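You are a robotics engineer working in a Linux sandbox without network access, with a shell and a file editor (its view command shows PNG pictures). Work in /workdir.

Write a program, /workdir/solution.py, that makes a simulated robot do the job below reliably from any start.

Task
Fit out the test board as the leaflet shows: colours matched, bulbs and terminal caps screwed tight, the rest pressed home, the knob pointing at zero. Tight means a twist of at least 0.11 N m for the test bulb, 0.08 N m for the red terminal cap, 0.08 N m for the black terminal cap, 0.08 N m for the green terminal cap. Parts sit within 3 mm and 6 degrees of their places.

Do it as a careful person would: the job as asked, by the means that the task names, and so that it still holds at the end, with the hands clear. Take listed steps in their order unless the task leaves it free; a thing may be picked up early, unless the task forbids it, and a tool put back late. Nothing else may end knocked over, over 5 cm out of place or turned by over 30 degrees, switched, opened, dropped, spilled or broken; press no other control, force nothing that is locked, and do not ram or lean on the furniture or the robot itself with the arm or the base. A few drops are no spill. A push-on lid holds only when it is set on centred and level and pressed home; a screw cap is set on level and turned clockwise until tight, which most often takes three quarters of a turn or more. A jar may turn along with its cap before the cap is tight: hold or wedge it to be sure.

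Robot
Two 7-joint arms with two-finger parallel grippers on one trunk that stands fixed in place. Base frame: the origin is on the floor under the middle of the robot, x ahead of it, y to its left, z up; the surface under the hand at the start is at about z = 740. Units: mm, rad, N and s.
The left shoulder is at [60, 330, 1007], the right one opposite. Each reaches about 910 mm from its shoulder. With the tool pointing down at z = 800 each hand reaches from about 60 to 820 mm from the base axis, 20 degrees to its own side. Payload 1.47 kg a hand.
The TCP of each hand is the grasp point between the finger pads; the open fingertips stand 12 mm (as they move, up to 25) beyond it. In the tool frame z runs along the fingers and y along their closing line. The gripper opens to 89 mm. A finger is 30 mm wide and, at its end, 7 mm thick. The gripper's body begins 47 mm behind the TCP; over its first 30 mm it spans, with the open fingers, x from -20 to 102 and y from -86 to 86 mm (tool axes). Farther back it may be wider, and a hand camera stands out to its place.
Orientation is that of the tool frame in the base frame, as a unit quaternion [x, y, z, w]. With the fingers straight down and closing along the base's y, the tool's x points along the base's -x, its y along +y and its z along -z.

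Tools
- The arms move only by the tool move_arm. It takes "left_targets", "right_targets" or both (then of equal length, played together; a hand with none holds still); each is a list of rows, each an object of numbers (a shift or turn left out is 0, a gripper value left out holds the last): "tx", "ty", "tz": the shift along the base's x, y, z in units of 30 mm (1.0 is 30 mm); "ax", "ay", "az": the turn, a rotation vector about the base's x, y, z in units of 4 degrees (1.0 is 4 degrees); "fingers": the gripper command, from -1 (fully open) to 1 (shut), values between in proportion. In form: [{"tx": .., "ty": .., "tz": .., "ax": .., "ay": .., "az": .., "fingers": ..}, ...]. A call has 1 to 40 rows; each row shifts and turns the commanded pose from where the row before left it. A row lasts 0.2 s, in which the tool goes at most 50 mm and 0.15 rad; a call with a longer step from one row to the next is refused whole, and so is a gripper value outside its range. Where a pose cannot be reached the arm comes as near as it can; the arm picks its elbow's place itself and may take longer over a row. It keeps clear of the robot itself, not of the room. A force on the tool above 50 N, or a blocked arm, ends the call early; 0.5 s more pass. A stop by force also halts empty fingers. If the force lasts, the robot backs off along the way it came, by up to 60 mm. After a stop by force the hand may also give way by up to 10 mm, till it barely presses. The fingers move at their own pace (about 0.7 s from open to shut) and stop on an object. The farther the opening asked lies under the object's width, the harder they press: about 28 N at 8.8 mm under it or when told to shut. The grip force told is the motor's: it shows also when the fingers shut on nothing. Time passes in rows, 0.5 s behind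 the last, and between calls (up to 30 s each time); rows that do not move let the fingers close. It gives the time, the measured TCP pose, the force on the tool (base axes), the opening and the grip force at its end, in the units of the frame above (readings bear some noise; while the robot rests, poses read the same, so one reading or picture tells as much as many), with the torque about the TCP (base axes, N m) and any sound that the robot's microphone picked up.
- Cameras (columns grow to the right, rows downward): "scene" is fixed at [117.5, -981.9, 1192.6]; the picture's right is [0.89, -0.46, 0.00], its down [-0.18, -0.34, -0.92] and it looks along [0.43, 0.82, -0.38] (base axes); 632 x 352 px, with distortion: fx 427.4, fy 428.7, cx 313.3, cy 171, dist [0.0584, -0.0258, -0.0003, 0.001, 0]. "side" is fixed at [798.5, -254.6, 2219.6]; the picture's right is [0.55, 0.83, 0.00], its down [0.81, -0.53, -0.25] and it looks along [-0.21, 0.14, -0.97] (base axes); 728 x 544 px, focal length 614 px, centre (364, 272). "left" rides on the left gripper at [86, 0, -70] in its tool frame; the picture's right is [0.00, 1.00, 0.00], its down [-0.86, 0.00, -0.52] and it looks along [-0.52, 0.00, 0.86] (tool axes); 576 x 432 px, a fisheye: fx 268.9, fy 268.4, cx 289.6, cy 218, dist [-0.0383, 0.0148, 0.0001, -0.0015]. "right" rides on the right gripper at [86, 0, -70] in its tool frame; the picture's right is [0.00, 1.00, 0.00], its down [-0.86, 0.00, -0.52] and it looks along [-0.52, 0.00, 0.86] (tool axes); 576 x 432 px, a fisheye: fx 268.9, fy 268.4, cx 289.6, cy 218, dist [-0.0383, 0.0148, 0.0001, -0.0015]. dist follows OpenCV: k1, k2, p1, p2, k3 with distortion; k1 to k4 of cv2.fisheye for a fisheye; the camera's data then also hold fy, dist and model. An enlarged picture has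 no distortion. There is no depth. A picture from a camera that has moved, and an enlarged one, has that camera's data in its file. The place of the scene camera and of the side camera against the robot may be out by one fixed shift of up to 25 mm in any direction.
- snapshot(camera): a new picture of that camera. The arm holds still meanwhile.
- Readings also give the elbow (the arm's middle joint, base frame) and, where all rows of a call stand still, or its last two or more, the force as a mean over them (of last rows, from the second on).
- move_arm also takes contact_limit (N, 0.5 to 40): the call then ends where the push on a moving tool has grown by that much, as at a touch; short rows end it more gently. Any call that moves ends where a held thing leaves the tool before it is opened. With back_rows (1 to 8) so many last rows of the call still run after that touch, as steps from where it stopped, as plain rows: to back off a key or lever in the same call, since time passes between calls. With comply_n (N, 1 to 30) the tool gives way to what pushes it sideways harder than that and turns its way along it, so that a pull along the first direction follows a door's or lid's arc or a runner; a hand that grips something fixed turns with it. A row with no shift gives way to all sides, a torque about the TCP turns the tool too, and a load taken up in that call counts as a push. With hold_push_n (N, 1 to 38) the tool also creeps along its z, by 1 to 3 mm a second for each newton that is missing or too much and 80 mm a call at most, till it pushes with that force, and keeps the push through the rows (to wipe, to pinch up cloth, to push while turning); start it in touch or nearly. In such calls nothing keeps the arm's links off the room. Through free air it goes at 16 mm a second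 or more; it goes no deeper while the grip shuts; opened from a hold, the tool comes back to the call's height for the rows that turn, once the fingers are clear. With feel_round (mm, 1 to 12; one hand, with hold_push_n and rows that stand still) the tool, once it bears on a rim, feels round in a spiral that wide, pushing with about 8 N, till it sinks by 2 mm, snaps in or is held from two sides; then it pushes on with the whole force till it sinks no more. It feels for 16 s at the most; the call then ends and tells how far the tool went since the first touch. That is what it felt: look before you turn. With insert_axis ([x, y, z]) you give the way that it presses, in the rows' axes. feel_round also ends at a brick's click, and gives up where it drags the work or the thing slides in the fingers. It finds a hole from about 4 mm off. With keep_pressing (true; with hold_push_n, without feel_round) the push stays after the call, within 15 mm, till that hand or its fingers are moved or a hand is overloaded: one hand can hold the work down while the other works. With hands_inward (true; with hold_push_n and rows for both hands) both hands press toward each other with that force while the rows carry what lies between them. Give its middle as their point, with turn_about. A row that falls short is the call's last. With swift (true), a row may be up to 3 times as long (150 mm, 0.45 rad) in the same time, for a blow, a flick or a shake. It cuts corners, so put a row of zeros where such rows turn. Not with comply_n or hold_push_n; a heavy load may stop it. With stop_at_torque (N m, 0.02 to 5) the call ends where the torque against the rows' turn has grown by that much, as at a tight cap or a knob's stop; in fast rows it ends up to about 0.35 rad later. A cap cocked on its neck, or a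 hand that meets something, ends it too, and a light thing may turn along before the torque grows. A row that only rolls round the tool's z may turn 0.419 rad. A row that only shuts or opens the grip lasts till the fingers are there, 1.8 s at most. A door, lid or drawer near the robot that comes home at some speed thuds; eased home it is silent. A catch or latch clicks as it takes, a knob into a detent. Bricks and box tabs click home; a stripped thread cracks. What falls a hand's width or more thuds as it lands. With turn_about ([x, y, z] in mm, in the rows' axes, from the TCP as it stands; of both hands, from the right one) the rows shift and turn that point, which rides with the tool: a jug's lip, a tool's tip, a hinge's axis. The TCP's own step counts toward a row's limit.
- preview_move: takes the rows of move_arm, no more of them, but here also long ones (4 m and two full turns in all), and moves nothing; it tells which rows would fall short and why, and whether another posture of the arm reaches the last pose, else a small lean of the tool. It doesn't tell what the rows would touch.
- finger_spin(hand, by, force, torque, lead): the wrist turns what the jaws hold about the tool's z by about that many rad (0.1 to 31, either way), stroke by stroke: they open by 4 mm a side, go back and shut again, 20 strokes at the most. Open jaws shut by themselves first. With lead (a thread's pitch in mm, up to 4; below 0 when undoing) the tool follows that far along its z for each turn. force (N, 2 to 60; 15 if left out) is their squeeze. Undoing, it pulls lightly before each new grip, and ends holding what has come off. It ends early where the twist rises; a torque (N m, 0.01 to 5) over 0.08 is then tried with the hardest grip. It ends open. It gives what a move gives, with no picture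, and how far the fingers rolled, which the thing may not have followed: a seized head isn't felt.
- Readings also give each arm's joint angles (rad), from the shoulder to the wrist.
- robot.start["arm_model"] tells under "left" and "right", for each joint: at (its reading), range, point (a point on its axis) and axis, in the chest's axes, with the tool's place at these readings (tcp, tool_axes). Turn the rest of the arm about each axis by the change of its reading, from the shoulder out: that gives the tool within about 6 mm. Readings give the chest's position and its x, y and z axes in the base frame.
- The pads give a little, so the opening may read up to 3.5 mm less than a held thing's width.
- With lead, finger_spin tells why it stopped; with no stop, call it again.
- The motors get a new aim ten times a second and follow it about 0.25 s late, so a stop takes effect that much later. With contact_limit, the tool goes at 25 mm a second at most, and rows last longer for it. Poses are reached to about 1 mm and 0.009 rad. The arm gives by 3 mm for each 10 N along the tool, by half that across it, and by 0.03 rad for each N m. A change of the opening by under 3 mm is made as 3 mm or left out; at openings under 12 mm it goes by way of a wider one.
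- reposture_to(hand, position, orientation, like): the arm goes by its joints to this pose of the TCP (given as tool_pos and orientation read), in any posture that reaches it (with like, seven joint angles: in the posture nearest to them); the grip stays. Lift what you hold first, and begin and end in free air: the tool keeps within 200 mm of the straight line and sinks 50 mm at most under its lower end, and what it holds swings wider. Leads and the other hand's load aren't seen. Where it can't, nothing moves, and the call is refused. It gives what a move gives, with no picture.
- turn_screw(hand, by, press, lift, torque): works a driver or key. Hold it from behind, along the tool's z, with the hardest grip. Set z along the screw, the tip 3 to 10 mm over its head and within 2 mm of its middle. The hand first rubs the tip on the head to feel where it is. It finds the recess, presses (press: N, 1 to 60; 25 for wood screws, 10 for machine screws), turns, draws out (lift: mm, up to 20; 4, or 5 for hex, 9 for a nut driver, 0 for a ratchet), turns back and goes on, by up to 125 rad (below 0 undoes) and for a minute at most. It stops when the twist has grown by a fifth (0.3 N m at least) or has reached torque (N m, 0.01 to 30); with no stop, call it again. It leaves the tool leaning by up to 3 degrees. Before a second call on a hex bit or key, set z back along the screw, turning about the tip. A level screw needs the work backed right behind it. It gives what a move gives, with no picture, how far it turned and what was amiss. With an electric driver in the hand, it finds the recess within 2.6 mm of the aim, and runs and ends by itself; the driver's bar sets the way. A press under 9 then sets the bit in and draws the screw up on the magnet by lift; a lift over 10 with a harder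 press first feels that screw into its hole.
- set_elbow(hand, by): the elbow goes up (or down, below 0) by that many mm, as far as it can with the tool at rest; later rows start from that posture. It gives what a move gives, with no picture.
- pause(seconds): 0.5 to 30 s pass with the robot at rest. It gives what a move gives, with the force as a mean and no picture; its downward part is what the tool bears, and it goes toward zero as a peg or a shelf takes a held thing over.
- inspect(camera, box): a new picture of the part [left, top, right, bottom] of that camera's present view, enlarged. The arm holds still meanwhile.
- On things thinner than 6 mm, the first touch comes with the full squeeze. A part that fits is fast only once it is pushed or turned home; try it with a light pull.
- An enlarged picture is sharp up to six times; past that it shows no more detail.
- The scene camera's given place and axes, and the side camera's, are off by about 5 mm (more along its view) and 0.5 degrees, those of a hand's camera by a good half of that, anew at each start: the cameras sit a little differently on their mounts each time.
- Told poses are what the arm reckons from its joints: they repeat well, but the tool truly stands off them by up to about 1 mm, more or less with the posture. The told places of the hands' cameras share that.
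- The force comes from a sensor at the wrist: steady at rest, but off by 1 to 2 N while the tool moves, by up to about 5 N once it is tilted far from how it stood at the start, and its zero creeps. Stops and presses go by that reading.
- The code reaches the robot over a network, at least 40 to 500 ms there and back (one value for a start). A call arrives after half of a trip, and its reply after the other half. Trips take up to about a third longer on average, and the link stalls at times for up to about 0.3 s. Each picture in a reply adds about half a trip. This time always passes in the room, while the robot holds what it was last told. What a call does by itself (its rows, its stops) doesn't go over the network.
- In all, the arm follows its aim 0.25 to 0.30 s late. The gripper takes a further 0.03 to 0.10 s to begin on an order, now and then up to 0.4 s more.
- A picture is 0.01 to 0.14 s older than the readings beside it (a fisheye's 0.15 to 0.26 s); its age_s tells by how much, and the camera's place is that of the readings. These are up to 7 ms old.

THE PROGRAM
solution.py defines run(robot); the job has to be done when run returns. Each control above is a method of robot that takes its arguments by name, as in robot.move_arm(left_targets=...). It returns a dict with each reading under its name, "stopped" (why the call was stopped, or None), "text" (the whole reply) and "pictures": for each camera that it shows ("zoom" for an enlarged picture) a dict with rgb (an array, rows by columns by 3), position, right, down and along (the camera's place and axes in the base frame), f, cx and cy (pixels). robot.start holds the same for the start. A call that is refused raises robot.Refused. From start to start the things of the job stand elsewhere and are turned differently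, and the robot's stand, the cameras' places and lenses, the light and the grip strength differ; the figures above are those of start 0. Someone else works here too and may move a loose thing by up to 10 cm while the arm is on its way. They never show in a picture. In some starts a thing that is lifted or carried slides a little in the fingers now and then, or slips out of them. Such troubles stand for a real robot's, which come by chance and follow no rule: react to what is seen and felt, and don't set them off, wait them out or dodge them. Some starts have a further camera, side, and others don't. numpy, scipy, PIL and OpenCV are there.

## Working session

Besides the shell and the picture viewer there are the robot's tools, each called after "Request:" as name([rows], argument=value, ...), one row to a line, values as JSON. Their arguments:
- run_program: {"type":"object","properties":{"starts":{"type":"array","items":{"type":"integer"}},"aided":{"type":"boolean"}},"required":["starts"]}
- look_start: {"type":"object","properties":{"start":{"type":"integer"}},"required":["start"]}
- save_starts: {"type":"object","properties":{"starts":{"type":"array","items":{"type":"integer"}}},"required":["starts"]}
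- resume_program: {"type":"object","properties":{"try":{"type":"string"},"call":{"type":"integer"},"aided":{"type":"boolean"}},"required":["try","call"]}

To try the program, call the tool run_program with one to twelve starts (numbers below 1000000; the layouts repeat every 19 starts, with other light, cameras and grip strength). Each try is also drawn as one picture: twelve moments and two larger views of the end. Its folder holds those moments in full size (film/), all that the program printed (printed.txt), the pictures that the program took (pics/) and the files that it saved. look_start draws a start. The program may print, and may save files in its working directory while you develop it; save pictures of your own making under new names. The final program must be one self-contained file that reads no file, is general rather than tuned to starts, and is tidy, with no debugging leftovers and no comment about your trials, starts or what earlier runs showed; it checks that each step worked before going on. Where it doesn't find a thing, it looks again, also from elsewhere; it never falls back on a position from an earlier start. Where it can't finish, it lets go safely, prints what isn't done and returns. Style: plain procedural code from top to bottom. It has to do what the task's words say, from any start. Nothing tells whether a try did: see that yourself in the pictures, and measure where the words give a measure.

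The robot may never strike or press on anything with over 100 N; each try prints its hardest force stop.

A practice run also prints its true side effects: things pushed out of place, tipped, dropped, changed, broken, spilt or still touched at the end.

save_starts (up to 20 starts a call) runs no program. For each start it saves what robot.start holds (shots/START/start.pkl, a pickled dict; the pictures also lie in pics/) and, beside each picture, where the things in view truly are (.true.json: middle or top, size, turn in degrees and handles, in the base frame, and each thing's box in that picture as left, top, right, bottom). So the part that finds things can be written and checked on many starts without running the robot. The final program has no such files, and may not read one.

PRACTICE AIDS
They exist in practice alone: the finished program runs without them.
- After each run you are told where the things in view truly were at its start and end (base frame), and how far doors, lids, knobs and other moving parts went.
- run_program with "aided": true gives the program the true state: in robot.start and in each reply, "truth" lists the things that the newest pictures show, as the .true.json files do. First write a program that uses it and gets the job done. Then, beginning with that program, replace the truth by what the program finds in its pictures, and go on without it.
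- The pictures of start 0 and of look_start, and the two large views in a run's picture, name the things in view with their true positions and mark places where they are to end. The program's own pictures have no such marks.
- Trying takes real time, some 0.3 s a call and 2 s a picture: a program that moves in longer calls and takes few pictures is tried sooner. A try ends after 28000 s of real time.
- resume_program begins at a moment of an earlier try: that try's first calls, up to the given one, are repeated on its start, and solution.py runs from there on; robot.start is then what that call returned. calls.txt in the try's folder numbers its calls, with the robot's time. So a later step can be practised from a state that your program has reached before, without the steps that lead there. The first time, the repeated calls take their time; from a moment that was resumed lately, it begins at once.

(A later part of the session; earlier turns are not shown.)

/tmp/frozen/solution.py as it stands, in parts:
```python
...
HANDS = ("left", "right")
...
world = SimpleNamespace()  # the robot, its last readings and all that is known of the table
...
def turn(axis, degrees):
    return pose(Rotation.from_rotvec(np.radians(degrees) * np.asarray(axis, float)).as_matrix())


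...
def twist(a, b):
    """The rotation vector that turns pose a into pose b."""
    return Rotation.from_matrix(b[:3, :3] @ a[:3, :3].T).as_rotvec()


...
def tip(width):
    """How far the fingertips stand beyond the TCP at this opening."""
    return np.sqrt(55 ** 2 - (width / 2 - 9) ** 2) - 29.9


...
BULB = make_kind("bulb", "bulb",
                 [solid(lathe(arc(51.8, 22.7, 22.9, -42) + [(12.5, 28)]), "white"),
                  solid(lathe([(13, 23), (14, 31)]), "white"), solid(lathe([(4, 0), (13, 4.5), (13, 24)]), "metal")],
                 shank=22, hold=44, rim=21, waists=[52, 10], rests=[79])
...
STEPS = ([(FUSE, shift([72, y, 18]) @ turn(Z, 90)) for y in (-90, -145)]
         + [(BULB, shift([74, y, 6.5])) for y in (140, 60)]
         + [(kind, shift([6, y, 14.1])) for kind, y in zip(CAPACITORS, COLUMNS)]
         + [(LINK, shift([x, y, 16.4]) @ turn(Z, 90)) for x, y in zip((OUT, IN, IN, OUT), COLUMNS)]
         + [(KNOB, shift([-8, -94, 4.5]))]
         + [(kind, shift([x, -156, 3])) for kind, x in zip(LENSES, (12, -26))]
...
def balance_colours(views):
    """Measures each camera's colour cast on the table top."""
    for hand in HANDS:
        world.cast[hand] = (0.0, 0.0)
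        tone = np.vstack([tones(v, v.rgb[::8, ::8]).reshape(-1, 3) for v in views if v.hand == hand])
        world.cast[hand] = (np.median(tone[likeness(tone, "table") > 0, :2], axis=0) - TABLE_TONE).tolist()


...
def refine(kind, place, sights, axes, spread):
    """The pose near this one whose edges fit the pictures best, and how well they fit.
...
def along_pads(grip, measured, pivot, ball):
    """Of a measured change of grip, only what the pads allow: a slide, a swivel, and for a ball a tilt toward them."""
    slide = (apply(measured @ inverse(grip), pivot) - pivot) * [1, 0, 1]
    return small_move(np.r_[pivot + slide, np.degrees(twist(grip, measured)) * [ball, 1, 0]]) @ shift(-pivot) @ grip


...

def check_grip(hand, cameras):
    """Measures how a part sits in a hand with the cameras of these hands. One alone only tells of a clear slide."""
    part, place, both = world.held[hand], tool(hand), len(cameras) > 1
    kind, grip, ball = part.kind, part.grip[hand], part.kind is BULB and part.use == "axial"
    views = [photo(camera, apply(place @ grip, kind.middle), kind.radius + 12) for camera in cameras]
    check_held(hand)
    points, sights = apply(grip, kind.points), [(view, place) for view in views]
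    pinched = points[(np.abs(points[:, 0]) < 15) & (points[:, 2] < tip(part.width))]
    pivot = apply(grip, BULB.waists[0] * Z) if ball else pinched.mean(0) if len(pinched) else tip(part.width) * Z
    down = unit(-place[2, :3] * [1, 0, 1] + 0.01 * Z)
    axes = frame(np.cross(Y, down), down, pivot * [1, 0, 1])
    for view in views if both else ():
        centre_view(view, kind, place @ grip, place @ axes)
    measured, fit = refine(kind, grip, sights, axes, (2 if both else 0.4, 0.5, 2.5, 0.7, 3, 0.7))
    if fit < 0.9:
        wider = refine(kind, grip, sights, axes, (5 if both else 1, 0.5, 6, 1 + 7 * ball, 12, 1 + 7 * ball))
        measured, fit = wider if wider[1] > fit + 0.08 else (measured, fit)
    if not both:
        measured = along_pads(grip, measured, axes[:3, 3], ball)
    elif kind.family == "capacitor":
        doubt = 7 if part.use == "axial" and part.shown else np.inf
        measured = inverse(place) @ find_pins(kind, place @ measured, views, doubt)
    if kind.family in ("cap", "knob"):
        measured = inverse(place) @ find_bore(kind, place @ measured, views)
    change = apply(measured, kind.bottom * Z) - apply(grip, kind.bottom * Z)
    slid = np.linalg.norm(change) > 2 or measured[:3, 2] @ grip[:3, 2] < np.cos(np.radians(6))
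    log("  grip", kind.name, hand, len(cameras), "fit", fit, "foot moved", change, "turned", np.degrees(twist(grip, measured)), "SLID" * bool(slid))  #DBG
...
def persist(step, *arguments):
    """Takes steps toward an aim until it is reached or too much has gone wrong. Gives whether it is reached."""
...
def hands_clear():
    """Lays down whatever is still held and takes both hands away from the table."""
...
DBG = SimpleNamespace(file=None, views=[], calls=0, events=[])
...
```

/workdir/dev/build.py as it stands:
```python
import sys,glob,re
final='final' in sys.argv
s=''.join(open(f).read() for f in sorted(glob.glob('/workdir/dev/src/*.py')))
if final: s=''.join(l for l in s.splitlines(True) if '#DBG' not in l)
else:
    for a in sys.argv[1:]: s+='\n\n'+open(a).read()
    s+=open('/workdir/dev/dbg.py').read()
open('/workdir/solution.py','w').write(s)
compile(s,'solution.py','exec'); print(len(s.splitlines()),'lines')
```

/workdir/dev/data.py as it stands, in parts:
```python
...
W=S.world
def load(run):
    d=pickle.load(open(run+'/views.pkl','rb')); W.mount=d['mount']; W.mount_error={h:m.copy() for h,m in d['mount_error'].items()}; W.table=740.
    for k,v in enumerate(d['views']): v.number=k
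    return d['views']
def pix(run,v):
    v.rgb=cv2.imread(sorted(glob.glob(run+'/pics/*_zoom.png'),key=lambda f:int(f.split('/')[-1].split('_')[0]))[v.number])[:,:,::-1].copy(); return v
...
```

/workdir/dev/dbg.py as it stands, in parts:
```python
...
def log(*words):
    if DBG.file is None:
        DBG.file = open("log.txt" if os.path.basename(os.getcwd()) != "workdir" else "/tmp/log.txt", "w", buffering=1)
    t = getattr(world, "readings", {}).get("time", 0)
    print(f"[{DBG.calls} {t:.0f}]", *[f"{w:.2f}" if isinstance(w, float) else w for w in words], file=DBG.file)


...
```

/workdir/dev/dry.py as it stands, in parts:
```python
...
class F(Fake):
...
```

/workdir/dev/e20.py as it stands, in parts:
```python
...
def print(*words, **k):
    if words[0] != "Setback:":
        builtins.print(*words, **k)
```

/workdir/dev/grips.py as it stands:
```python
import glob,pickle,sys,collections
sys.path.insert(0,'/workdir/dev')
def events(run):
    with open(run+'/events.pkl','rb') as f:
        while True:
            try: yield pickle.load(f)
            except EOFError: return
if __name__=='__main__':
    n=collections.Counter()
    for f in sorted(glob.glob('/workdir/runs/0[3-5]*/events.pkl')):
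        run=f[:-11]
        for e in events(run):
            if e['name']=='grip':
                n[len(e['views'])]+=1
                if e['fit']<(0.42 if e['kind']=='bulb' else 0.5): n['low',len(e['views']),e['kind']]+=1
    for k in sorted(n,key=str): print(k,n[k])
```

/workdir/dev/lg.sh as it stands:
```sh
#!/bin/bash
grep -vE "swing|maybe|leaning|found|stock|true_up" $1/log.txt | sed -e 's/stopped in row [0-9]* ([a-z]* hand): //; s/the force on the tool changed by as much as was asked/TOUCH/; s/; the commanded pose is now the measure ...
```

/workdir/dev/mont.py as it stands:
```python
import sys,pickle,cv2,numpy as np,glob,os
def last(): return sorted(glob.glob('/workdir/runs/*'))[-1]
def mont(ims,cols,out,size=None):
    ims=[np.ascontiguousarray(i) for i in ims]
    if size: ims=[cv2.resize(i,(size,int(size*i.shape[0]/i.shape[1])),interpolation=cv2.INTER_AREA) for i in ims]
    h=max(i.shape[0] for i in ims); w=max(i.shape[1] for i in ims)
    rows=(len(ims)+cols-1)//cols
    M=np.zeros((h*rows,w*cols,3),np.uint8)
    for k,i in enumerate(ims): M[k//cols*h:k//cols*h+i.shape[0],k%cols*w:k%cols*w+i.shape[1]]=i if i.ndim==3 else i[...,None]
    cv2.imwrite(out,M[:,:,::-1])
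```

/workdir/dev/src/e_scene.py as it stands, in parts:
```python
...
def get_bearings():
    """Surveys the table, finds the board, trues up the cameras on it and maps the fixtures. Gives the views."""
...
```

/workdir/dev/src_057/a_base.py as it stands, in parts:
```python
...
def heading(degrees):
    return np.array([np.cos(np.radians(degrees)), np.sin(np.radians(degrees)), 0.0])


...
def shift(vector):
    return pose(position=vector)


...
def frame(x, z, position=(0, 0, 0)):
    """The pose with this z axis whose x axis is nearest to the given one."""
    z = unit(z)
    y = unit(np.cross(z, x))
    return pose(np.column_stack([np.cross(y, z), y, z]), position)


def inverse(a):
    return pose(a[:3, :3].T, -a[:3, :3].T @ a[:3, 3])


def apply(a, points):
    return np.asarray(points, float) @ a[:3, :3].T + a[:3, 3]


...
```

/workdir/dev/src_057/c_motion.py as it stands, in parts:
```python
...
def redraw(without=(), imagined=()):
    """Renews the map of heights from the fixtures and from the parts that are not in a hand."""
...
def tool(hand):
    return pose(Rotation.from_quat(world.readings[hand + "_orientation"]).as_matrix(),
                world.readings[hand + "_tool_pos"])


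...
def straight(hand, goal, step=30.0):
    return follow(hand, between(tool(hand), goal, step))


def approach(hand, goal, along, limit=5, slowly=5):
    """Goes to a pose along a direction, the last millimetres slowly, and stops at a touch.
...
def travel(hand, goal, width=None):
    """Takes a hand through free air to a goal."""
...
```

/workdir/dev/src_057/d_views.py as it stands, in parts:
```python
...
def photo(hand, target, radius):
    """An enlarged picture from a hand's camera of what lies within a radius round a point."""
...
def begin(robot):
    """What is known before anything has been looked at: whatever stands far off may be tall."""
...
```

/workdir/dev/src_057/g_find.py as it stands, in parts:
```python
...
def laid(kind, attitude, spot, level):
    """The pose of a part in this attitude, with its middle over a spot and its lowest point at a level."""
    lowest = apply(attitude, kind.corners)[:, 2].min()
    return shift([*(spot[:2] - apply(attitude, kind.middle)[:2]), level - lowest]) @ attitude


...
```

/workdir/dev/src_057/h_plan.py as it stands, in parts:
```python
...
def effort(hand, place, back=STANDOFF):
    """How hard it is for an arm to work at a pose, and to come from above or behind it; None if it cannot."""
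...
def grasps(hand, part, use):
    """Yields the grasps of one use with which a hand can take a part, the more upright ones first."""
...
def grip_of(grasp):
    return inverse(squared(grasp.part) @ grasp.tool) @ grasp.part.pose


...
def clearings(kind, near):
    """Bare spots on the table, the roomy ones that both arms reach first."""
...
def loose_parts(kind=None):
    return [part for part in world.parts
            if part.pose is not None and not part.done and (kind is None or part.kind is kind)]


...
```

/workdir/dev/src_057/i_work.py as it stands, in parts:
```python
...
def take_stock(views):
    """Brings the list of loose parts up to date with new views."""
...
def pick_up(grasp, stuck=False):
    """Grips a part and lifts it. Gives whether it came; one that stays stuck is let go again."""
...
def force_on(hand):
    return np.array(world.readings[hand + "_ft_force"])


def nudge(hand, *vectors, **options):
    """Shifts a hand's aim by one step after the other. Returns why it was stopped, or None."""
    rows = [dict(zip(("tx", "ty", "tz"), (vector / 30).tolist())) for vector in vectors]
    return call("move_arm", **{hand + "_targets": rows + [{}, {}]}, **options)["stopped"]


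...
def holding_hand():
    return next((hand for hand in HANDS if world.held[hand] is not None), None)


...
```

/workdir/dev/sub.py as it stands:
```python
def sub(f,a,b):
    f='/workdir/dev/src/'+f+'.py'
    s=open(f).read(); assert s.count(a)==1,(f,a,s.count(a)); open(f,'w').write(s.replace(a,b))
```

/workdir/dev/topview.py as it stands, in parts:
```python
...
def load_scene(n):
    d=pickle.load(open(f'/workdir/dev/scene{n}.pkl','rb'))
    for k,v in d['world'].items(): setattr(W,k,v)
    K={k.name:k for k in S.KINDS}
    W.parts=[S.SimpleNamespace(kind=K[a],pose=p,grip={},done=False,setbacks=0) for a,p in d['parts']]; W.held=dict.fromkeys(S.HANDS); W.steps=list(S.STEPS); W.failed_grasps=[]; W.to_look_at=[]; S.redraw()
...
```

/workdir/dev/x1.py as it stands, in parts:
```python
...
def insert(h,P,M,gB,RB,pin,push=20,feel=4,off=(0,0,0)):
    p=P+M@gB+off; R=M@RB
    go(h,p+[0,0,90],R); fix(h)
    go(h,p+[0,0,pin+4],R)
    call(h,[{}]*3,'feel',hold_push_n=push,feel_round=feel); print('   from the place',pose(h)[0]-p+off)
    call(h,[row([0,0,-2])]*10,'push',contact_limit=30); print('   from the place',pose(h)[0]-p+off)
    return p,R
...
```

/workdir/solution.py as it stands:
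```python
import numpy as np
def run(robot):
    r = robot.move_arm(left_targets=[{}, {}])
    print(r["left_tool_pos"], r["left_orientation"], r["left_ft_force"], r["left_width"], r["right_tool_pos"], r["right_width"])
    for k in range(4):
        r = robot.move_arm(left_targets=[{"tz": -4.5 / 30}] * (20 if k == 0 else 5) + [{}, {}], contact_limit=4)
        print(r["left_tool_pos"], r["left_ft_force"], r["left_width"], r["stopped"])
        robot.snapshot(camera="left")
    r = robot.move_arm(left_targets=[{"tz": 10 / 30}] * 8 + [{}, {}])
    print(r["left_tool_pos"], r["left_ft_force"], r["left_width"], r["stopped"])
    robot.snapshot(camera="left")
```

```bash
cd /workdir && awk '$1>=149 && $1<=173 || $1>=195 && $1<=206' runs/058_start396/calls.txt | tr '\n' ';'; python3 - <<'E'
import cv2,sys
sys.path.insert(0,'/workdir/dev')
from mont import mont
ims=[]
for n,(x,y) in {206:(290,335),208:(295,328),212:(280,340),218:(297,322),222:(303,345)}.items():
    im=cv2.imread(f'/workdir/runs/058_start396/pics/{n}_zoom.png')[:,:,::-1]
    ims.append(cv2.resize(im[y-50:y+50,x-50:x+50],(400,400),interpolation=cv2.INTER_CUBIC))
ims.append(cv2.resize(cv2.imread('/workdir/runs/058_start396/pics/233_zoom.png')[:,:,::-1],(400,400)))
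mont(ims,3,'/workdir/pics/a.png')
E
cat dev/e11.py; cat dev/e20.py | head -50
```

```text
149 295.2 s move_arm;150 298.0 s reposture_to;151 298.2 s inspect;152 302.8 s move_arm;153 303.9 s move_arm;154 306.0 s move_arm;155 308.1 s reposture_to;156 309.5 s move_arm;157 311.4 s reposture_to;158 311.6 s inspect;159 311.9 s inspect;160 312.4 s inspect;161 315.5 s reposture_to;162 318.2 s reposture_to;163 320.5 s reposture_to;164 320.7 s inspect;165 324.1 s move_arm;166 325.2 s move_arm;167 326.4 s move_arm;168 327.5 s move_arm;169 328.7 s move_arm;170 330.6 s move_arm;171 331.9 s move_arm;172 334.0 s move_arm;173 334.2 s inspect;195 377.9 s inspect;196 380.2 s move_arm;197 382.3 s reposture_to;198 382.5 s inspect;199 387.1 s move_arm;200 388.2 s move_arm;201 390.1 s move_arm;202 392.0 s move_arm;203 395.8 s reposture_to;204 398.6 s reposture_to;205 400.5 s move_arm;206 400.6 s inspect;_presented = presented
TRICK = [False]


def presented(giver):
    return _presented(giver) @ turn(Z, 90 * TRICK[0])


def stand(hand):
    part = world.held[hand]
    for spot in clearings(LINK, tool(hand)[:3, 3]):
        own = laid(LINK, frame([*(spot - SHOULDER[hand][:2]), 0], -Z) @ part.grip[hand], spot, world.table)
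        place = own @ inverse(part.grip[hand])
        if effort(hand, place) is not None:
            break
    travel(hand, shift(55 * Z) @ place)
    approach(hand, shift(-2 * Z) @ place, -Z, limit=4, slowly=7)
    let_go(hand, 30, own)
    withdraw(hand, 60 * Z)
    forget(part)
    look_round(own[:3, 3])
    return own[:3, 3]


def run(robot):
    begin(robot)
    take_stock(get_bearings())
    world.steps = STEPS[8:]
    for _ in range(3):
        for _ in range(12):
            hand = holding_hand()
            if hand and world.held[hand].use == "axial" and world.held[hand].kind is LINK:
                break
            with suppress(Setback):
                advance(LINK)
        with suppress(Setback):
            TRICK[0] = True
            hand_over(hand)
            TRICK[0] = False
            spot = stand(OTHER[hand])
            part = min(loose_parts(LINK), key=lambda p: np.linalg.norm(middle(p) - spot))
            pick_up(grasp_among([part]))
        TRICK[0] = False
        if not persist(advance, world.steps[0][0]):
            world.not_done.append(world.steps[0][0].name)
        world.steps.pop(0)
    hands_clear()
    print(world.not_done)
plain_present, plain_survey_again, DROPPED = present, survey_again, set()


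def present(giver):
    step = len(world.steps)
    if step not in DROPPED:
        DROPPED.add(step)
        variant = (step + int(abs(world.robot.start["left_tool_pos"][0]) * 10)) % 3
        place = meeting(giver)
        own = place @ presented(giver)
        spot = [np.array([430.0, 0]), own[:2, 3], np.clip(world.board[:2, 3], -100, 600)][variant]
        travel(giver, shift(np.r_[spot - own[:2, 3], 0]) @ place)
        log("DROP", variant, world.held[giver].kind.name, "|", int(spot[0] - world.table_top[:, 0].min()), int(over_board(np.r_[spot, 0])), spot)
        set_fingers(giver, opening(giver) + 22)
        set_fingers(giver, 0)
        check_held(giver)
    plain_present(giver)


def survey_again():
    plain_survey_again()
    world.surveys += 1


plain_persist = persist


def persist(step, *a):
    if a and a[0].small and a[0] is not LINK:
        return True
    if a and a[0] is KNOB:
        return True
    result = plain_persist(step, *a)
    log("RESULT", a and a[0].name, result)
    return result


import builtins


def print(*words, **k):
    if words[0] != "Setback:":
        builtins.print(*words, **k)
```

View /workdir/pics/a.png

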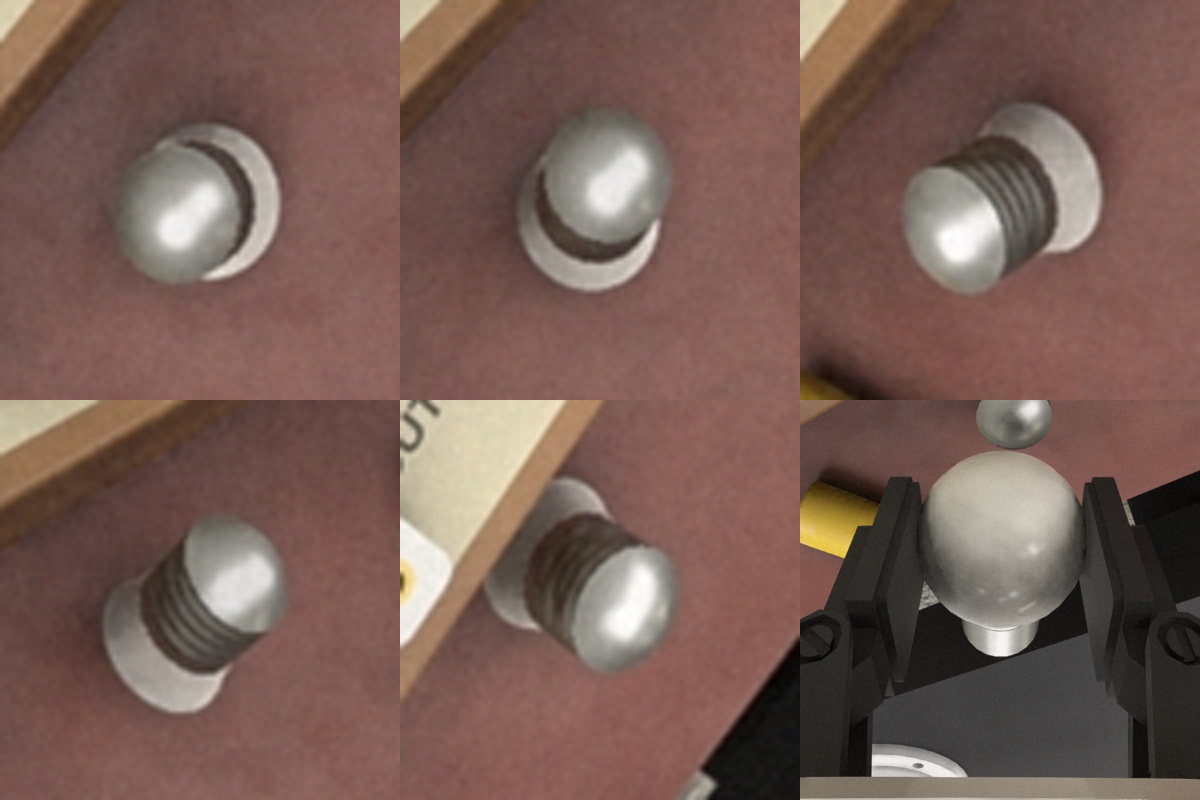

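```bash
cd /workdir && cat > dev/e22.py <<'E'
def run(robot):
    begin(robot)
    take_stock(get_bearings())
    best = None
    for part in loose_parts(BULB):
        redraw([part])
        for g in grasps("left", part, "carry"):
            if g.width < 30 and (best is None or grip_of(g)[2, 2] > grip_of(best)[2, 2]):
                best = g
    pick_up(best)
    part, hand = best.part, "left"
    grip = part.grip[hand]
    log("axis in tool", grip[:3, 2])
    spot = clearings(BULB, tool(hand)[:3, 3])[0]
    for yaw in range(0, 360, 20):
        own = laid(BULB, frame(heading(yaw), -Z), spot, world.table)
        place = own @ inverse(grip)
        if effort(hand, place) is not None:
            break
    travel(hand, shift(55 * Z) @ place)
    straight(hand, shift(4 * Z) @ place)
    log("MARK")
    zero = force_on(hand)
    for k in range(14):
        nudge(hand, -2 * Z)
        log("depth", float((place - tool(hand))[2, 3]), force_on(hand) - zero)
        if (force_on(hand) - zero)[2] > 10:
            break
    straight(hand, shift(50 * Z) @ place)
    for k in range(4):
        approach(hand, shift(-50 * Z) @ place, -Z, limit=4, slowly=7)
        log("touch depth", float((place - tool(hand))[2, 3]), force_on(hand) - zero)
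    photo(hand, apply(own, BULB.middle), 70)
    straight(hand, shift(50 * Z) @ place)
    photo(hand, apply(own, BULB.middle), 70)
E
python3 dev/build.py dev/e22.py
```

```text
2564 lines
```

Request:
run_program(starts=[396])

```text
start 396: the program ran to its end; ended at 145 s after 74 calls; force stops 0; side effects: none; picture: runs/060_start396/film.png
truly, at the start (base frame, mm): test bulb middle [751.0, 330.0, 759.0], turned 10.0 degrees; test bulb middle [624.0, 114.0, 758.0], turned -104.0 degrees; fuse carrier middle [646.0, -94.0, 752.0], turned 78.0 degrees; fuse carrier middle [707.0, -308.0, 752.0], turned -143.0 degrees; black capacitor middle [459.0, 492.0, 752.0], turned 143.0 degrees; shorting link middle [643.0, 289.0, 746.0], turned 166.0 degrees; yellow capacitor middle [299.0, 158.0, 753.0], turned 32.0 degrees; shorting link middle [291.0, 306.0, 746.0], turned 45.0 degrees; blue capacitor middle [560.0, 454.0, 755.0], turned 19.0 degrees; shorting link middle [321.0, 456.0, 746.0], turned -16.0 degrees; red capacitor middle [589.0, 207.0, 756.0], turned -44.0 degrees; shorting link middle [312.0, -56.0, 746.0], turned -119.0 degrees; regulator knob middle [362.0, -332.0, 749.0], turned 149.0 degrees; orange lens middle [358.0, -388.0, 748.0], turned 98.0 degrees; green lens middle [458.0, -411.0, 748.0], turned -162.0 degrees; red terminal cap middle [303.0, -229.0, 749.0], turned -20.0 degrees
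truly, at the end (base frame, mm): test bulb middle [751.0, 330.0, 759.0], turned 10.0 degrees; test bulb middle [624.0, 114.0, 758.0], turned -104.0 degrees; fuse carrier middle [646.0, -94.0, 752.0], turned 78.0 degrees; fuse carrier middle [707.0, -308.0, 752.0], turned -143.0 degrees; black capacitor middle [459.0, 492.0, 752.0], turned 143.0 degrees; shorting link middle [643.0, 289.0, 746.0], turned 166.0 degrees; yellow capacitor middle [299.0, 158.0, 753.0], turned 32.0 degrees; shorting link middle [291.0, 306.0, 746.0], turned 45.0 degrees; blue capacitor middle [560.0, 454.0, 755.0], turned 19.0 degrees; shorting link middle [321.0, 456.0, 746.0], turned -16.0 degrees; red capacitor middle [589.0, 207.0, 756.0], turned -44.0 degrees; shorting link middle [312.0, -56.0, 746.0], turned -119.0 degrees; regulator knob middle [362.0, -332.0, 749.0], turned 149.0 degrees; orange lens middle [358.0, -388.0, 748.0], turned 98.0 degrees; green lens middle [458.0, -411.0, 748.0], turned -162.0 degrees; red terminal cap middle [303.0, -229.0, 749.0], turned -20.0 degrees
Traceback (most recent call last):
  File "solution.py", line 2559, in run
    job(robot)
    ~~~^^^^^^^
  File "solution.py", line 2485, in run
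    pick_up(best)
    ~~~~~~~^^^^^^
  File "solution.py", line 1989, in pick_up
    raise Setback("the " + part.kind.name + " has to be taken otherwise")
<run_path>.Setback: the bulb has to be taken otherwise

cpu 55
```

```bash
cd /workdir && bash dev/lg.sh runs/060_start396 | tail -42
```

```text
[71 111] pins [ 5.67 -3.09] 2 2
[71 111] pins [-2.7 5.48] 64 74
[71 111] pins [ 5.67 -3.24] 2 2
[71 111] examine knob [1.2 0.33 0.31 0.4 0.46 0.45 0.41 0.34 0.34 0.34 0.34 0.43 0.46 0.43 0.41 0.32 1.13 1.03]
[71 111] examine black terminal cap [1.1 0.58 0.56 0.56 0.67 0.71 0.57 0.52 0.58 0.53 0.52 0.62 0.69 0.66 0.54 0.57 1.03 1.13]
[71 111] pins [ 4.48 -0.46] 4 4
[71 111] pins [-0.44 4.48] 16 4
[71 111] pins [ 4.51 -0.51] 0 0
[71 111] examine green terminal cap [1.1 0.66 0.69 0.74 0.69 0.62 0.7 0.7 0.66 0.67 0.73 0.73 0.65 0.6 0.67 0.67 1.03 1.28]
[71 111] examine green lens [0.95 0.73 0.82 0.82 0.76 0.72 0.72 0.79 0.78 0.79 0.82 0.77 0.71 0.69 0.7 0.78 0.88 0.93 0.96 0.97 0.95 0.89 0.9 0.96 0.96 1. 1.01 0.97 0.96 0.9 0.89 0.84 0.84]
[71 111] examine green lens [1.6 1.18 1.18 1.17 1.19 1.2 1.21 1.22 1.16 1.2 1.16 1.13 1.1 1.15 1.18 1.18 1.53 1.35 1.14 0.99 0.88 0.9 1.02 1.1 1.05 1.06 1.04 0.96 0.91 0.91 0.91 1.02 1.15]
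[71 111] examine orange lens [1.72 1.18 1.13 1.09 1.18 1.19 1.1 1.09 1.11 1.09 1.04 1.08 1.18 1.17 1.12 1.13 1.65 1.29 0.78 0.85 1.04 1.14 1.13 1.01 0.84 0.83 0.85 0.94 1.06 1.06 1.07 0.91 0.81]
[71 111] pins [ 5.29 -1.66] -4 -4
[71 111] pins [-1.7 5.25] -18 -4
[71 111] pins [ 5.22 -1.66] 0 0
[71 111] examine red terminal cap [1.17 0.75 0.72 0.7 0.88 0.91 0.83 0.66 0.66 0.73 0.65 0.81 0.95 0.89 0.69 0.67 1.1 1.31]
[71 111] pins [ 3.2 -0.88] -14 -14
[71 111] pins [-0.94 3.2 ] 8 -14
[71 111] pins [ 3.16 -0.72] -4 -4
[71 111] pins [-0.82 3. ] -74 -90
[71 111] pins [ 3.01 -0.71] -2 -2
[71 111] pins [ 2.95 -0.66] 74 74
[71 111] pins [ 2.9 -0.72] 0 0
[71 111] pins [ 2.2 -0.31] -88 -88
[71 111] pins [ 2.8 -0.61] 0 0
[71 111] pins [-0.74 2.94] -74 -90
[71 111] pins [ 2.92 -0.65] -2 -2
[71 111] pins [-0.94 3.11] -74 -88
[71 111] pins [ 3. -0.79] 0 0
[71 111] PICK bulb left carry [749.46 330.17 760.23] cost 17.37 z [ 0.26 0.38 -0.89] w 27.58 45.58
[74 145] hover bulb fit 1.24 1.34 moved [-0.37 -1.82 -0.77] [-0.59 0.12 -0.94]
[74 145] Traceback (most recent call last):
 File "solution.py", line 2559, in run
 job(robot)
 ~~~^^^^^^^
 File "solution.py", line 2485, in run
 pick_up(best)
 ~~~~~~~^^^^^^
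 File "solution.py", line 1989, in pick_up
 raise Setback("the " + part.kind.name + " has to be taken otherwise")
<run_path>.Setback: the bulb has to be taken otherwise
```

```bash
cd /workdir && python3 - <<'E'
s=open('dev/e22.py').read()
a=s.index('    best = None'); b=s.index('    part, hand = best.part')
s=s[:a]+'''    while not holding_hand():
        best = None
        for part in loose_parts(BULB):
            redraw([part])
            for g in grasps("left", part, "carry"):
                if g.width < 30 and (best is None or grip_of(g)[2, 2] > grip_of(best)[2, 2]):
                    best = g
        with suppress(Setback):
            pick_up(best)
'''+s[b:]
open('dev/e22.py','w').write(s)
E
python3 dev/build.py dev/e22.py
```

```text
2566 lines
```

Request:
run_program(starts=[12])

```text
start 12: the program ran to its end; ended at 102 s after 72 calls; force stops 0; side effects: none; picture: runs/061_start12/film.png
truly, at the start (base frame, mm): test bulb middle [518.0, 280.0, 759.0], turned 161.0 degrees; test bulb middle [720.0, 225.0, 758.0], turned -85.0 degrees; fuse carrier middle [491.0, -435.0, 752.0], turned 1.0 degrees; fuse carrier middle [619.0, -417.0, 752.0], turned -160.0 degrees; black capacitor middle [373.0, 420.0, 752.0], turned -5.0 degrees; shorting link middle [871.0, 305.0, 746.0], turned 128.0 degrees; yellow capacitor middle [392.0, 36.0, 753.0], turned -67.0 degrees; shorting link middle [610.0, 254.0, 746.0], turned -168.0 degrees; blue capacitor middle [594.0, 555.0, 755.0], turned -41.0 degrees; shorting link middle [787.0, 398.0, 746.0], turned -72.0 degrees; red capacitor middle [416.0, 232.0, 756.0], turned 156.0 degrees; shorting link middle [808.0, 283.0, 746.0], turned 148.0 degrees; regulator knob middle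 [482.0, -336.0, 749.0], turned -43.0 degrees; orange lens middle [538.0, -225.0, 748.0], turned 0.0 degrees; green lens middle [600.0, -186.0, 748.0], turned -174.0 degrees; red terminal cap middle [411.0, -48.0, 749.0], turned -29.0 degrees
truly, at the end (base frame, mm): test bulb middle [518.0, 280.0, 759.0], turned 161.0 degrees; test bulb middle [720.0, 225.0, 758.0], turned -85.0 degrees; fuse carrier middle [491.0, -435.0, 752.0], turned 1.0 degrees; fuse carrier middle [619.0, -417.0, 752.0], turned -160.0 degrees; black capacitor middle [373.0, 420.0, 752.0], turned -5.0 degrees; shorting link middle [871.0, 305.0, 746.0], turned 128.0 degrees; yellow capacitor middle [392.0, 36.0, 753.0], turned -67.0 degrees; shorting link middle [610.0, 254.0, 746.0], turned -168.0 degrees; blue capacitor middle [594.0, 555.0, 755.0], turned -41.0 degrees; shorting link middle [787.0, 398.0, 746.0], turned -72.0 degrees; red capacitor middle [416.0, 232.0, 756.0], turned 156.0 degrees; shorting link middle [808.0, 283.0, 746.0], turned 148.0 degrees; regulator knob middle [482.0, -336.0, 749.0], turned -43.0 degrees; orange lens middle [538.0, -225.0, 748.0], turned 0.0 degrees; green lens middle [600.0, -186.0, 748.0], turned -174.0 degrees; red terminal cap middle [411.0, -48.0, 749.0], turned -29.0 degrees
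Traceback (most recent call last):
  File "solution.py", line 2561, in run
    job(robot)
    ~~~^^^^^^^
  File "solution.py", line 2487, in run
    pick_up(best)
    ~~~~~~~^^^^^^
  File "solution.py", line 1976, in pick_up
    part, hand, planned = grasp.part, grasp.hand, squared(grasp.part)
                          ^^^^^^^^^^
AttributeError: 'NoneType' object has no attribute 'part'

cpu 62
```

```bash
cd /workdir && bash dev/lg.sh runs/061_start12 | grep -vE "pins|examine|bore" | tail -32
```

```text
[50 63] rack 0.92 0.75
[50 63] rack 0.90 0.00
[50 63] table 340.00 1046.00 -554.00 646.00 leaflet [ 821.92 -112. 822.44 220. ] racks [array([564.88, 381.55, 283.08, 164.66]), array([ 650.3 , -285.72, 75. , 121. ])]
[72 102] rack 0.92 0.75
[72 102] rack 0.91 0.00
[72 102] table 344.00 1044.00 -556.00 644.00 leaflet [ 820.04 -198. 819.98 220. ] racks [array([563.82, 379.91, 283.08, 164.66]), array([ 655.05, -285.43, 75. , 121. ])]
[72 102] Traceback (most recent call last):
 File "solution.py", line 2561, in run
 job(robot)
 ~~~^^^^^^^
 File "solution.py", line 2487, in run
 pick_up(best)
 ~~~~~~~^^^^^^
 File "solution.py", line 1976, in pick_up
 part, hand, planned = grasp.part, grasp.hand, squared(grasp.part)
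 ^^^^^^^^^^
AttributeError: 'NoneType' object has no attribute 'part'
```

```bash
cd /workdir && nproc && mkdir -p /tmp/frozen && cp solution.py /tmp/frozen/solution.py && cat > dev/swtest.py <<'E'
import sys; sys.path.insert(0,'/workdir/dev')
from data import *
from grips import events
run=sys.argv[1]; V=load(run); W.cast={}
S.balance_colours([pix(run,v) for v in V[:24]]); W.fixtures=np.full(S.MAP_SHAPE,740,np.float32)
K={k.name:k for k in S.KINDS}; rng=np.random.default_rng(1)
for e in events(run):
    if e['name']!='grip': continue
    kind=K[e['kind']]
    if kind.family not in ('bulb','capacitor','fuse'): continue
    if kind.family!='bulb' and rng.random()<0.6 and e['fit']>0.7: continue
    vs=[pix(run,V[n]) for n in e['views']]; place,width=vs[0].hands[vs[0].hand]
    grip=S.inverse(place)@e['pose']; points=S.apply(grip,kind.points)
    pinched=points[(np.abs(points[:,0])<15)&(points[:,2]<S.tip(width))]
    if not len(pinched): continue
    axes=S.shift(pinched.mean(0)*[1,0,1]); sights=[(v,place) for v in vs]
    off=S.shift(rng.normal(0,3,3)*[1,0,1]); a0=rng.uniform(0,24)
    R=[]
    for a in np.arange(0,360,24)+a0:
        m,f=S.refine(kind,off@axes@S.turn(S.Y,a)@S.inverse(axes)@grip,sights,axes,(4,0.5,5,1,12,1))
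        R.append((f,np.degrees(np.arccos(np.clip(m[:3,2]@grip[:3,2],-1,1))),np.linalg.norm(S.apply(m,kind.middle)-S.apply(grip,kind.middle))))
    good=max([r for r in R if r[1]<20],default=(0,0,0)); bad=max([r for r in R if r[1]>=20])
    print(run[-3:],e['call'],kind.name.replace(' ','_'),len(vs),width,'orig %.2f'%e['fit'],'good %.2f %.0f %.0f'%good,'bad %.2f %.0f %.0f'%bad,'WRONG' if bad[0]>good[0] else '',flush=True)
E
(ls -d runs/056_start37* | FROZEN=1 OMP_NUM_THREADS=1 xargs -P 3 -n 1 python3 dev/swtest.py > /tmp/sw.txt 2>&1 &) ; echo started
```

```text
2
started
```

Request:
run_program(starts=[16])

```text
start 16: the program ran to its end; ended at 159 s after 77 calls; force stops 0; side effects: tb bulb0 is still touched; picture: runs/062_start16/film.png
truly, at the start (base frame, mm): test bulb middle [751.0, 330.0, 759.0], turned 10.0 degrees; test bulb middle [624.0, 114.0, 758.0], turned -104.0 degrees; fuse carrier middle [646.0, -94.0, 752.0], turned 78.0 degrees; fuse carrier middle [707.0, -308.0, 752.0], turned -143.0 degrees; black capacitor middle [459.0, 492.0, 752.0], turned 143.0 degrees; shorting link middle [643.0, 289.0, 746.0], turned 166.0 degrees; yellow capacitor middle [299.0, 158.0, 753.0], turned 32.0 degrees; shorting link middle [291.0, 306.0, 746.0], turned 45.0 degrees; blue capacitor middle [560.0, 453.0, 755.0], turned 19.0 degrees; shorting link middle [321.0, 456.0, 746.0], turned -16.0 degrees; red capacitor middle [589.0, 207.0, 756.0], turned -44.0 degrees; shorting link middle [312.0, -56.0, 746.0], turned -119.0 degrees; regulator knob middle [362.0, -332.0, 749.0], turned 149.0 degrees; orange lens middle [358.0, -388.0, 748.0], turned 98.0 degrees; green lens middle [458.0, -411.0, 748.0], turned -162.0 degrees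; red terminal cap middle [303.0, -229.0, 749.0], turned -20.0 degrees
truly, at the end (base frame, mm): test bulb middle [343.0, 527.0, 1005.0], turned -8.0 degrees; test bulb middle [624.0, 114.0, 758.0], turned -104.0 degrees; fuse carrier middle [646.0, -94.0, 752.0], turned 78.0 degrees; fuse carrier middle [707.0, -308.0, 752.0], turned -143.0 degrees; black capacitor middle [459.0, 492.0, 752.0], turned 143.0 degrees; shorting link middle [643.0, 289.0, 746.0], turned 166.0 degrees; yellow capacitor middle [299.0, 158.0, 753.0], turned 32.0 degrees; shorting link middle [291.0, 306.0, 746.0], turned 45.0 degrees; blue capacitor middle [560.0, 453.0, 755.0], turned 19.0 degrees; shorting link middle [321.0, 456.0, 746.0], turned -16.0 degrees; red capacitor middle [589.0, 207.0, 756.0], turned -44.0 degrees; shorting link middle [312.0, -56.0, 746.0], turned -119.0 degrees; regulator knob middle [362.0, -332.0, 749.0], turned 149.0 degrees; orange lens middle [358.0, -388.0, 748.0], turned 98.0 degrees; green lens middle [458.0, -411.0, 748.0], turned -162.0 degrees; red terminal cap middle [303.0, -229.0, 749.0], turned -20.0 degrees
Traceback (most recent call last):
  File "solution.py", line 2561, in run
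    job(robot)
    ~~~^^^^^^^
  File "solution.py", line 2497, in run
    travel(hand, shift(55 * Z) @ place)
    ~~~~~~^^^^^^^^^^^^^^^^^^^^^^^^^^^^^
  File "solution.py", line 613, in travel
    raise Setback("there is no clear way for the " + hand + " hand")
<run_path>.Setback: there is no clear way for the left hand

cpu 55
```

```bash
cd /workdir && bash dev/lg.sh runs/062_start16 | grep -vE "pins|examine|bore" | tail -30; wc -l /tmp/sw.txt; grep -c WRONG /tmp/sw.txt; grep WRONG /tmp/sw.txt; tail -3 /tmp/sw.txt
```

```text
[50 70] rack 0.93 -0.75
[50 70] rack 0.90 0.00
[50 70] table 244.00 946.00 -610.00 594.00 leaflet [ 707.47 -164. 737.15 248. ] racks [array([465.98, 328.99, 283.08, 164.66]), array([ 554.99, -336.85, 75. , 121. ])]
[69 110] rack 0.94 0.00
[69 110] rack 0.90 0.00
[69 110] table 244.00 944.00 -606.00 594.00 leaflet [ 704.72 -162. 735.14 252. ] racks [array([464.62, 330.43, 281. , 161. ]), array([ 554.4 , -334.71, 75. , 121. ])]
[69 110] PICK bulb left carry [749.77 329.8 759.5 ] cost 21.75 z [ 0.27 0.56 -0.78] w 25.87 43.87
[73 147] hover bulb fit 1.23 1.05 moved [ 0.45 -1.04 -0.52] [-0.13 -0.03 0.58]
[74 152] left {cl5} [750.2 349.3 774.2] F [0.5, -0.1, 0.4] w 43.50 
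[76 155] axis in tool [-0.67 -0. -0.74]
[77 159] Traceback (most recent call last):
 File "solution.py", line 2561, in run
 job(robot)
 ~~~^^^^^^^
 File "solution.py", line 2497, in run
 travel(hand, shift(55 * Z) @ place)
 ~~~~~~^^^^^^^^^^^^^^^^^^^^^^^^^^^^^
 File "solution.py", line 613, in travel
 raise Setback("there is no clear way for the " + hand + " hand")
<run_path>.Setback: there is no clear way for the left hand

167 /tmp/sw.txt
18
373 187 bulb 1 44 orig 0.92 good 1.00 0 1 bad 1.03 53 13 WRONG
371 177 bulb 1 44 orig 0.89 good 0.80 1 0 bad 0.85 51 13 WRONG
372 199 bulb 1 44 orig 0.67 good 0.70 6 5 bad 0.73 24 4 WRONG
372 223 bulb 1 44 orig 0.70 good 0.60 4 5 bad 0.82 103 23 WRONG
371 233 bulb 1 44 orig 0.68 good 0.68 1 1 bad 0.69 23 6 WRONG
372 289 bulb 1 44 orig 0.90 good 0.78 1 0 bad 0.86 52 13 WRONG
372 410 bulb 1 44 orig 1.11 good 1.13 1 0 bad 1.31 32 8 WRONG
372 446 bulb 1 44 orig 0.70 good 0.61 1 1 bad 0.65 36 9 WRONG
374 97 fuse 1 42 orig 1.26 good 1.02 6 1 bad 1.09 91 5 WRONG
374 191 bulb 1 45 orig 0.89 good 0.80 1 0 bad 0.80 26 7 WRONG
376 95 fuse 1 42 orig 1.30 good 1.18 5 1 bad 1.22 90 5 WRONG
376 231 bulb 1 44 orig 0.91 good 0.77 1 0 bad 0.88 27 7 WRONG
377 182 bulb 1 44 orig 0.70 good 0.62 1 1 bad 0.65 45 12 WRONG
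377 205 bulb 1 44 orig 0.96 good 0.87 1 1 bad 0.99 41 10 WRONG
378 120 fuse 1 42 orig 1.26 good 1.06 20 2 bad 1.22 82 4 WRONG
378 161 fuse 1 42 orig 0.97 good 0.88 16 2 bad 0.97 66 15 WRONG
377 243 bulb 1 44 orig 0.64 good 0.64 1 1 bad 0.67 27 8 WRONG
378 235 bulb 1 44 orig 0.69 good 0.75 1 2 bad 0.77 24 7 WRONG
    good=max([r for r in R if r[1]<20],default=(0,0,0)); bad=max([r for r in R if r[1]>=20])
                                                             ~~~^^^^^^^^^^^^^^^^^^^^^^^^^^^^
ValueError: max() iterable argument is empty
```

```bash
cd /workdir && pkill -f swtest; awk '$4==2{print $3,$5,$7,$9,$13,$14}' /tmp/sw.txt | sort | awk '{k=$1" "($2>35?"wide":"narrow"); n[k]++; if(!(k in g)||$4<g[k])g[k]=$4; if($5>b[k])b[k]=$5; if(!(k in m)||$4-$5<m[k])m[k]=$4-$5} END{for(k in n)print k,n[k],"least good",g[k],"most bad",b[k],"least margin",m[k]}'; cat > /tmp/t.py <<'E'
import sys; sys.path.insert(0,'/workdir/dev')
from dry import *
for n in range(19):
    robot=F(n); S.begin(robot); load_scene(n); out=[]
    for part in S.loose_parts(S.BULB):
        S.redraw([part])
        out.append(max([round(S.grip_of(g)[2,2],2) for g in S.grasps("left",part,"carry") if g.width<30],default=None))
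    print(n,out)
E
OMP_NUM_THREADS=1 python3 /tmp/t.py
```

```text
blue_capacitor narrow 8 least good 0.71 most bad 0.44 least margin 0.38
red_capacitor narrow 4 least good 0.95 most bad 0.46 least margin 0.5
black_capacitor narrow 10 least good 0.54 most bad 0.37 least margin 0.27
fuse wide 10 least good 0.72 most bad 0.82 least margin 0.24
bulb narrow 12 least good 0.79 most bad 0.76 least margin 0.08
yellow_capacitor narrow 5 least good 0.73 most bad 0.60 least margin 0.28
bulb wide 12 least good 0.54 most bad 0.72 least margin 0
0 [np.float64(-0.74), np.float64(0.59)]
1 [None, np.float64(-0.0)]
2 [np.float64(0.41), None]
3 [None, None]
4 [np.float64(-0.59), np.float64(0.74)]
5 [np.float64(0.0), None]
6 [None, None]
7 [None, None]
8 [None, np.float64(-0.21)]
9 [None, None]
10 [np.float64(-0.59), None]
11 [None, np.float64(-0.21)]
12 [None, None]
13 [None, None]
14 [None, None]
15 [None, np.float64(-0.21)]
16 [np.float64(-0.74), None]
17 [None, None]
18 [None, None]
```

```bash
cd /workdir && python3 - <<'E'
import sys; sys.path.insert(0,'/workdir/dev')
from sub import sub
sub('i_work','''def check_grip(hand, cameras):
''','''def find_swivel(hand, axes):
    """The grip, of all that are swivelled about the y of the axes, that fits best for both cameras, and how well."""
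    kind, grip, place = world.held[hand].kind, world.held[hand].grip[hand], tool(hand)
    sights = [(photo(camera, (place @ axes)[:3, 3], 2 * kind.radius), place) for camera in HANDS]
    starts = [axes @ turn(Y, angle) @ inverse(axes) @ grip for angle in range(0, 360, 24)]
    return max((refine(kind, start, sights, axes, (4, 0.5, 5, 1, 12, 1)) for start in starts), key=lambda way: way[1])


def check_grip(hand, cameras):
''')
sub('i_work','''    if not both:
        measured = along_pads(''','''    if fit < 0.75 and both and kind.radius > 25:
        swivelled = find_swivel(hand, axes)
        log("  swivel", fit, swivelled[1], np.degrees(twist(grip, swivelled[0])))  #DBG
        measured, fit = swivelled if swivelled[1] > fit + 0.2 else (measured, fit)
    if not both:
        measured = along_pads(''')
s=open('dev/e22.py').read()
s=s.replace('''    for yaw in range(0, 360, 20):
        own = laid(BULB, frame(heading(yaw), -Z), spot, world.table)''','''    for spot, yaw in product(clearings(BULB, tool(hand)[:3, 3]), range(0, 360, 20)):
        own = laid(BULB, frame(heading(yaw), -Z), spot, world.table)''')
s+='''    axes = shift(apply(grip, 10 * Z))
    for angle in (48, -48):
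        wrong = axes @ turn(Y, angle) @ inverse(axes) @ grip
        if abs(wrong[2, 2]) < 0.3:
            part.grip[hand], part.use = wrong, "side"
    world.steps = STEPS[2:]
    print(persist(advance, BULB))
    hands_clear()
'''
open('dev/e22.py','w').write(s)
E
python3 dev/build.py dev/e22.py; python3 -c "
import solution as S
print([(k.name,round(k.radius,1),k.small,k.round) for k in S.KINDS])"
```

```text
2586 lines
[('fuse', np.float64(29.3), np.False_, False), ('bulb', np.float64(37.5), np.False_, True), ('black capacitor', np.float64(29.7), np.False_, True), ('yellow capacitor', np.float64(32.0), np.False_, True), ('blue capacitor', np.float64(33.5), np.False_, True), ('red capacitor', np.float64(35.7), np.False_, True), ('link', np.float64(21.3), np.False_, False), ('knob', np.float64(18.6), np.True_, True), ('orange lens', np.float64(11.7), np.True_, True), ('green lens', np.float64(11.7), np.True_, True), ('red terminal cap', np.float64(13.0), np.True_, True), ('black terminal cap', np.float64(13.0), np.True_, True), ('green terminal cap', np.float64(13.0), np.True_, True)]
```

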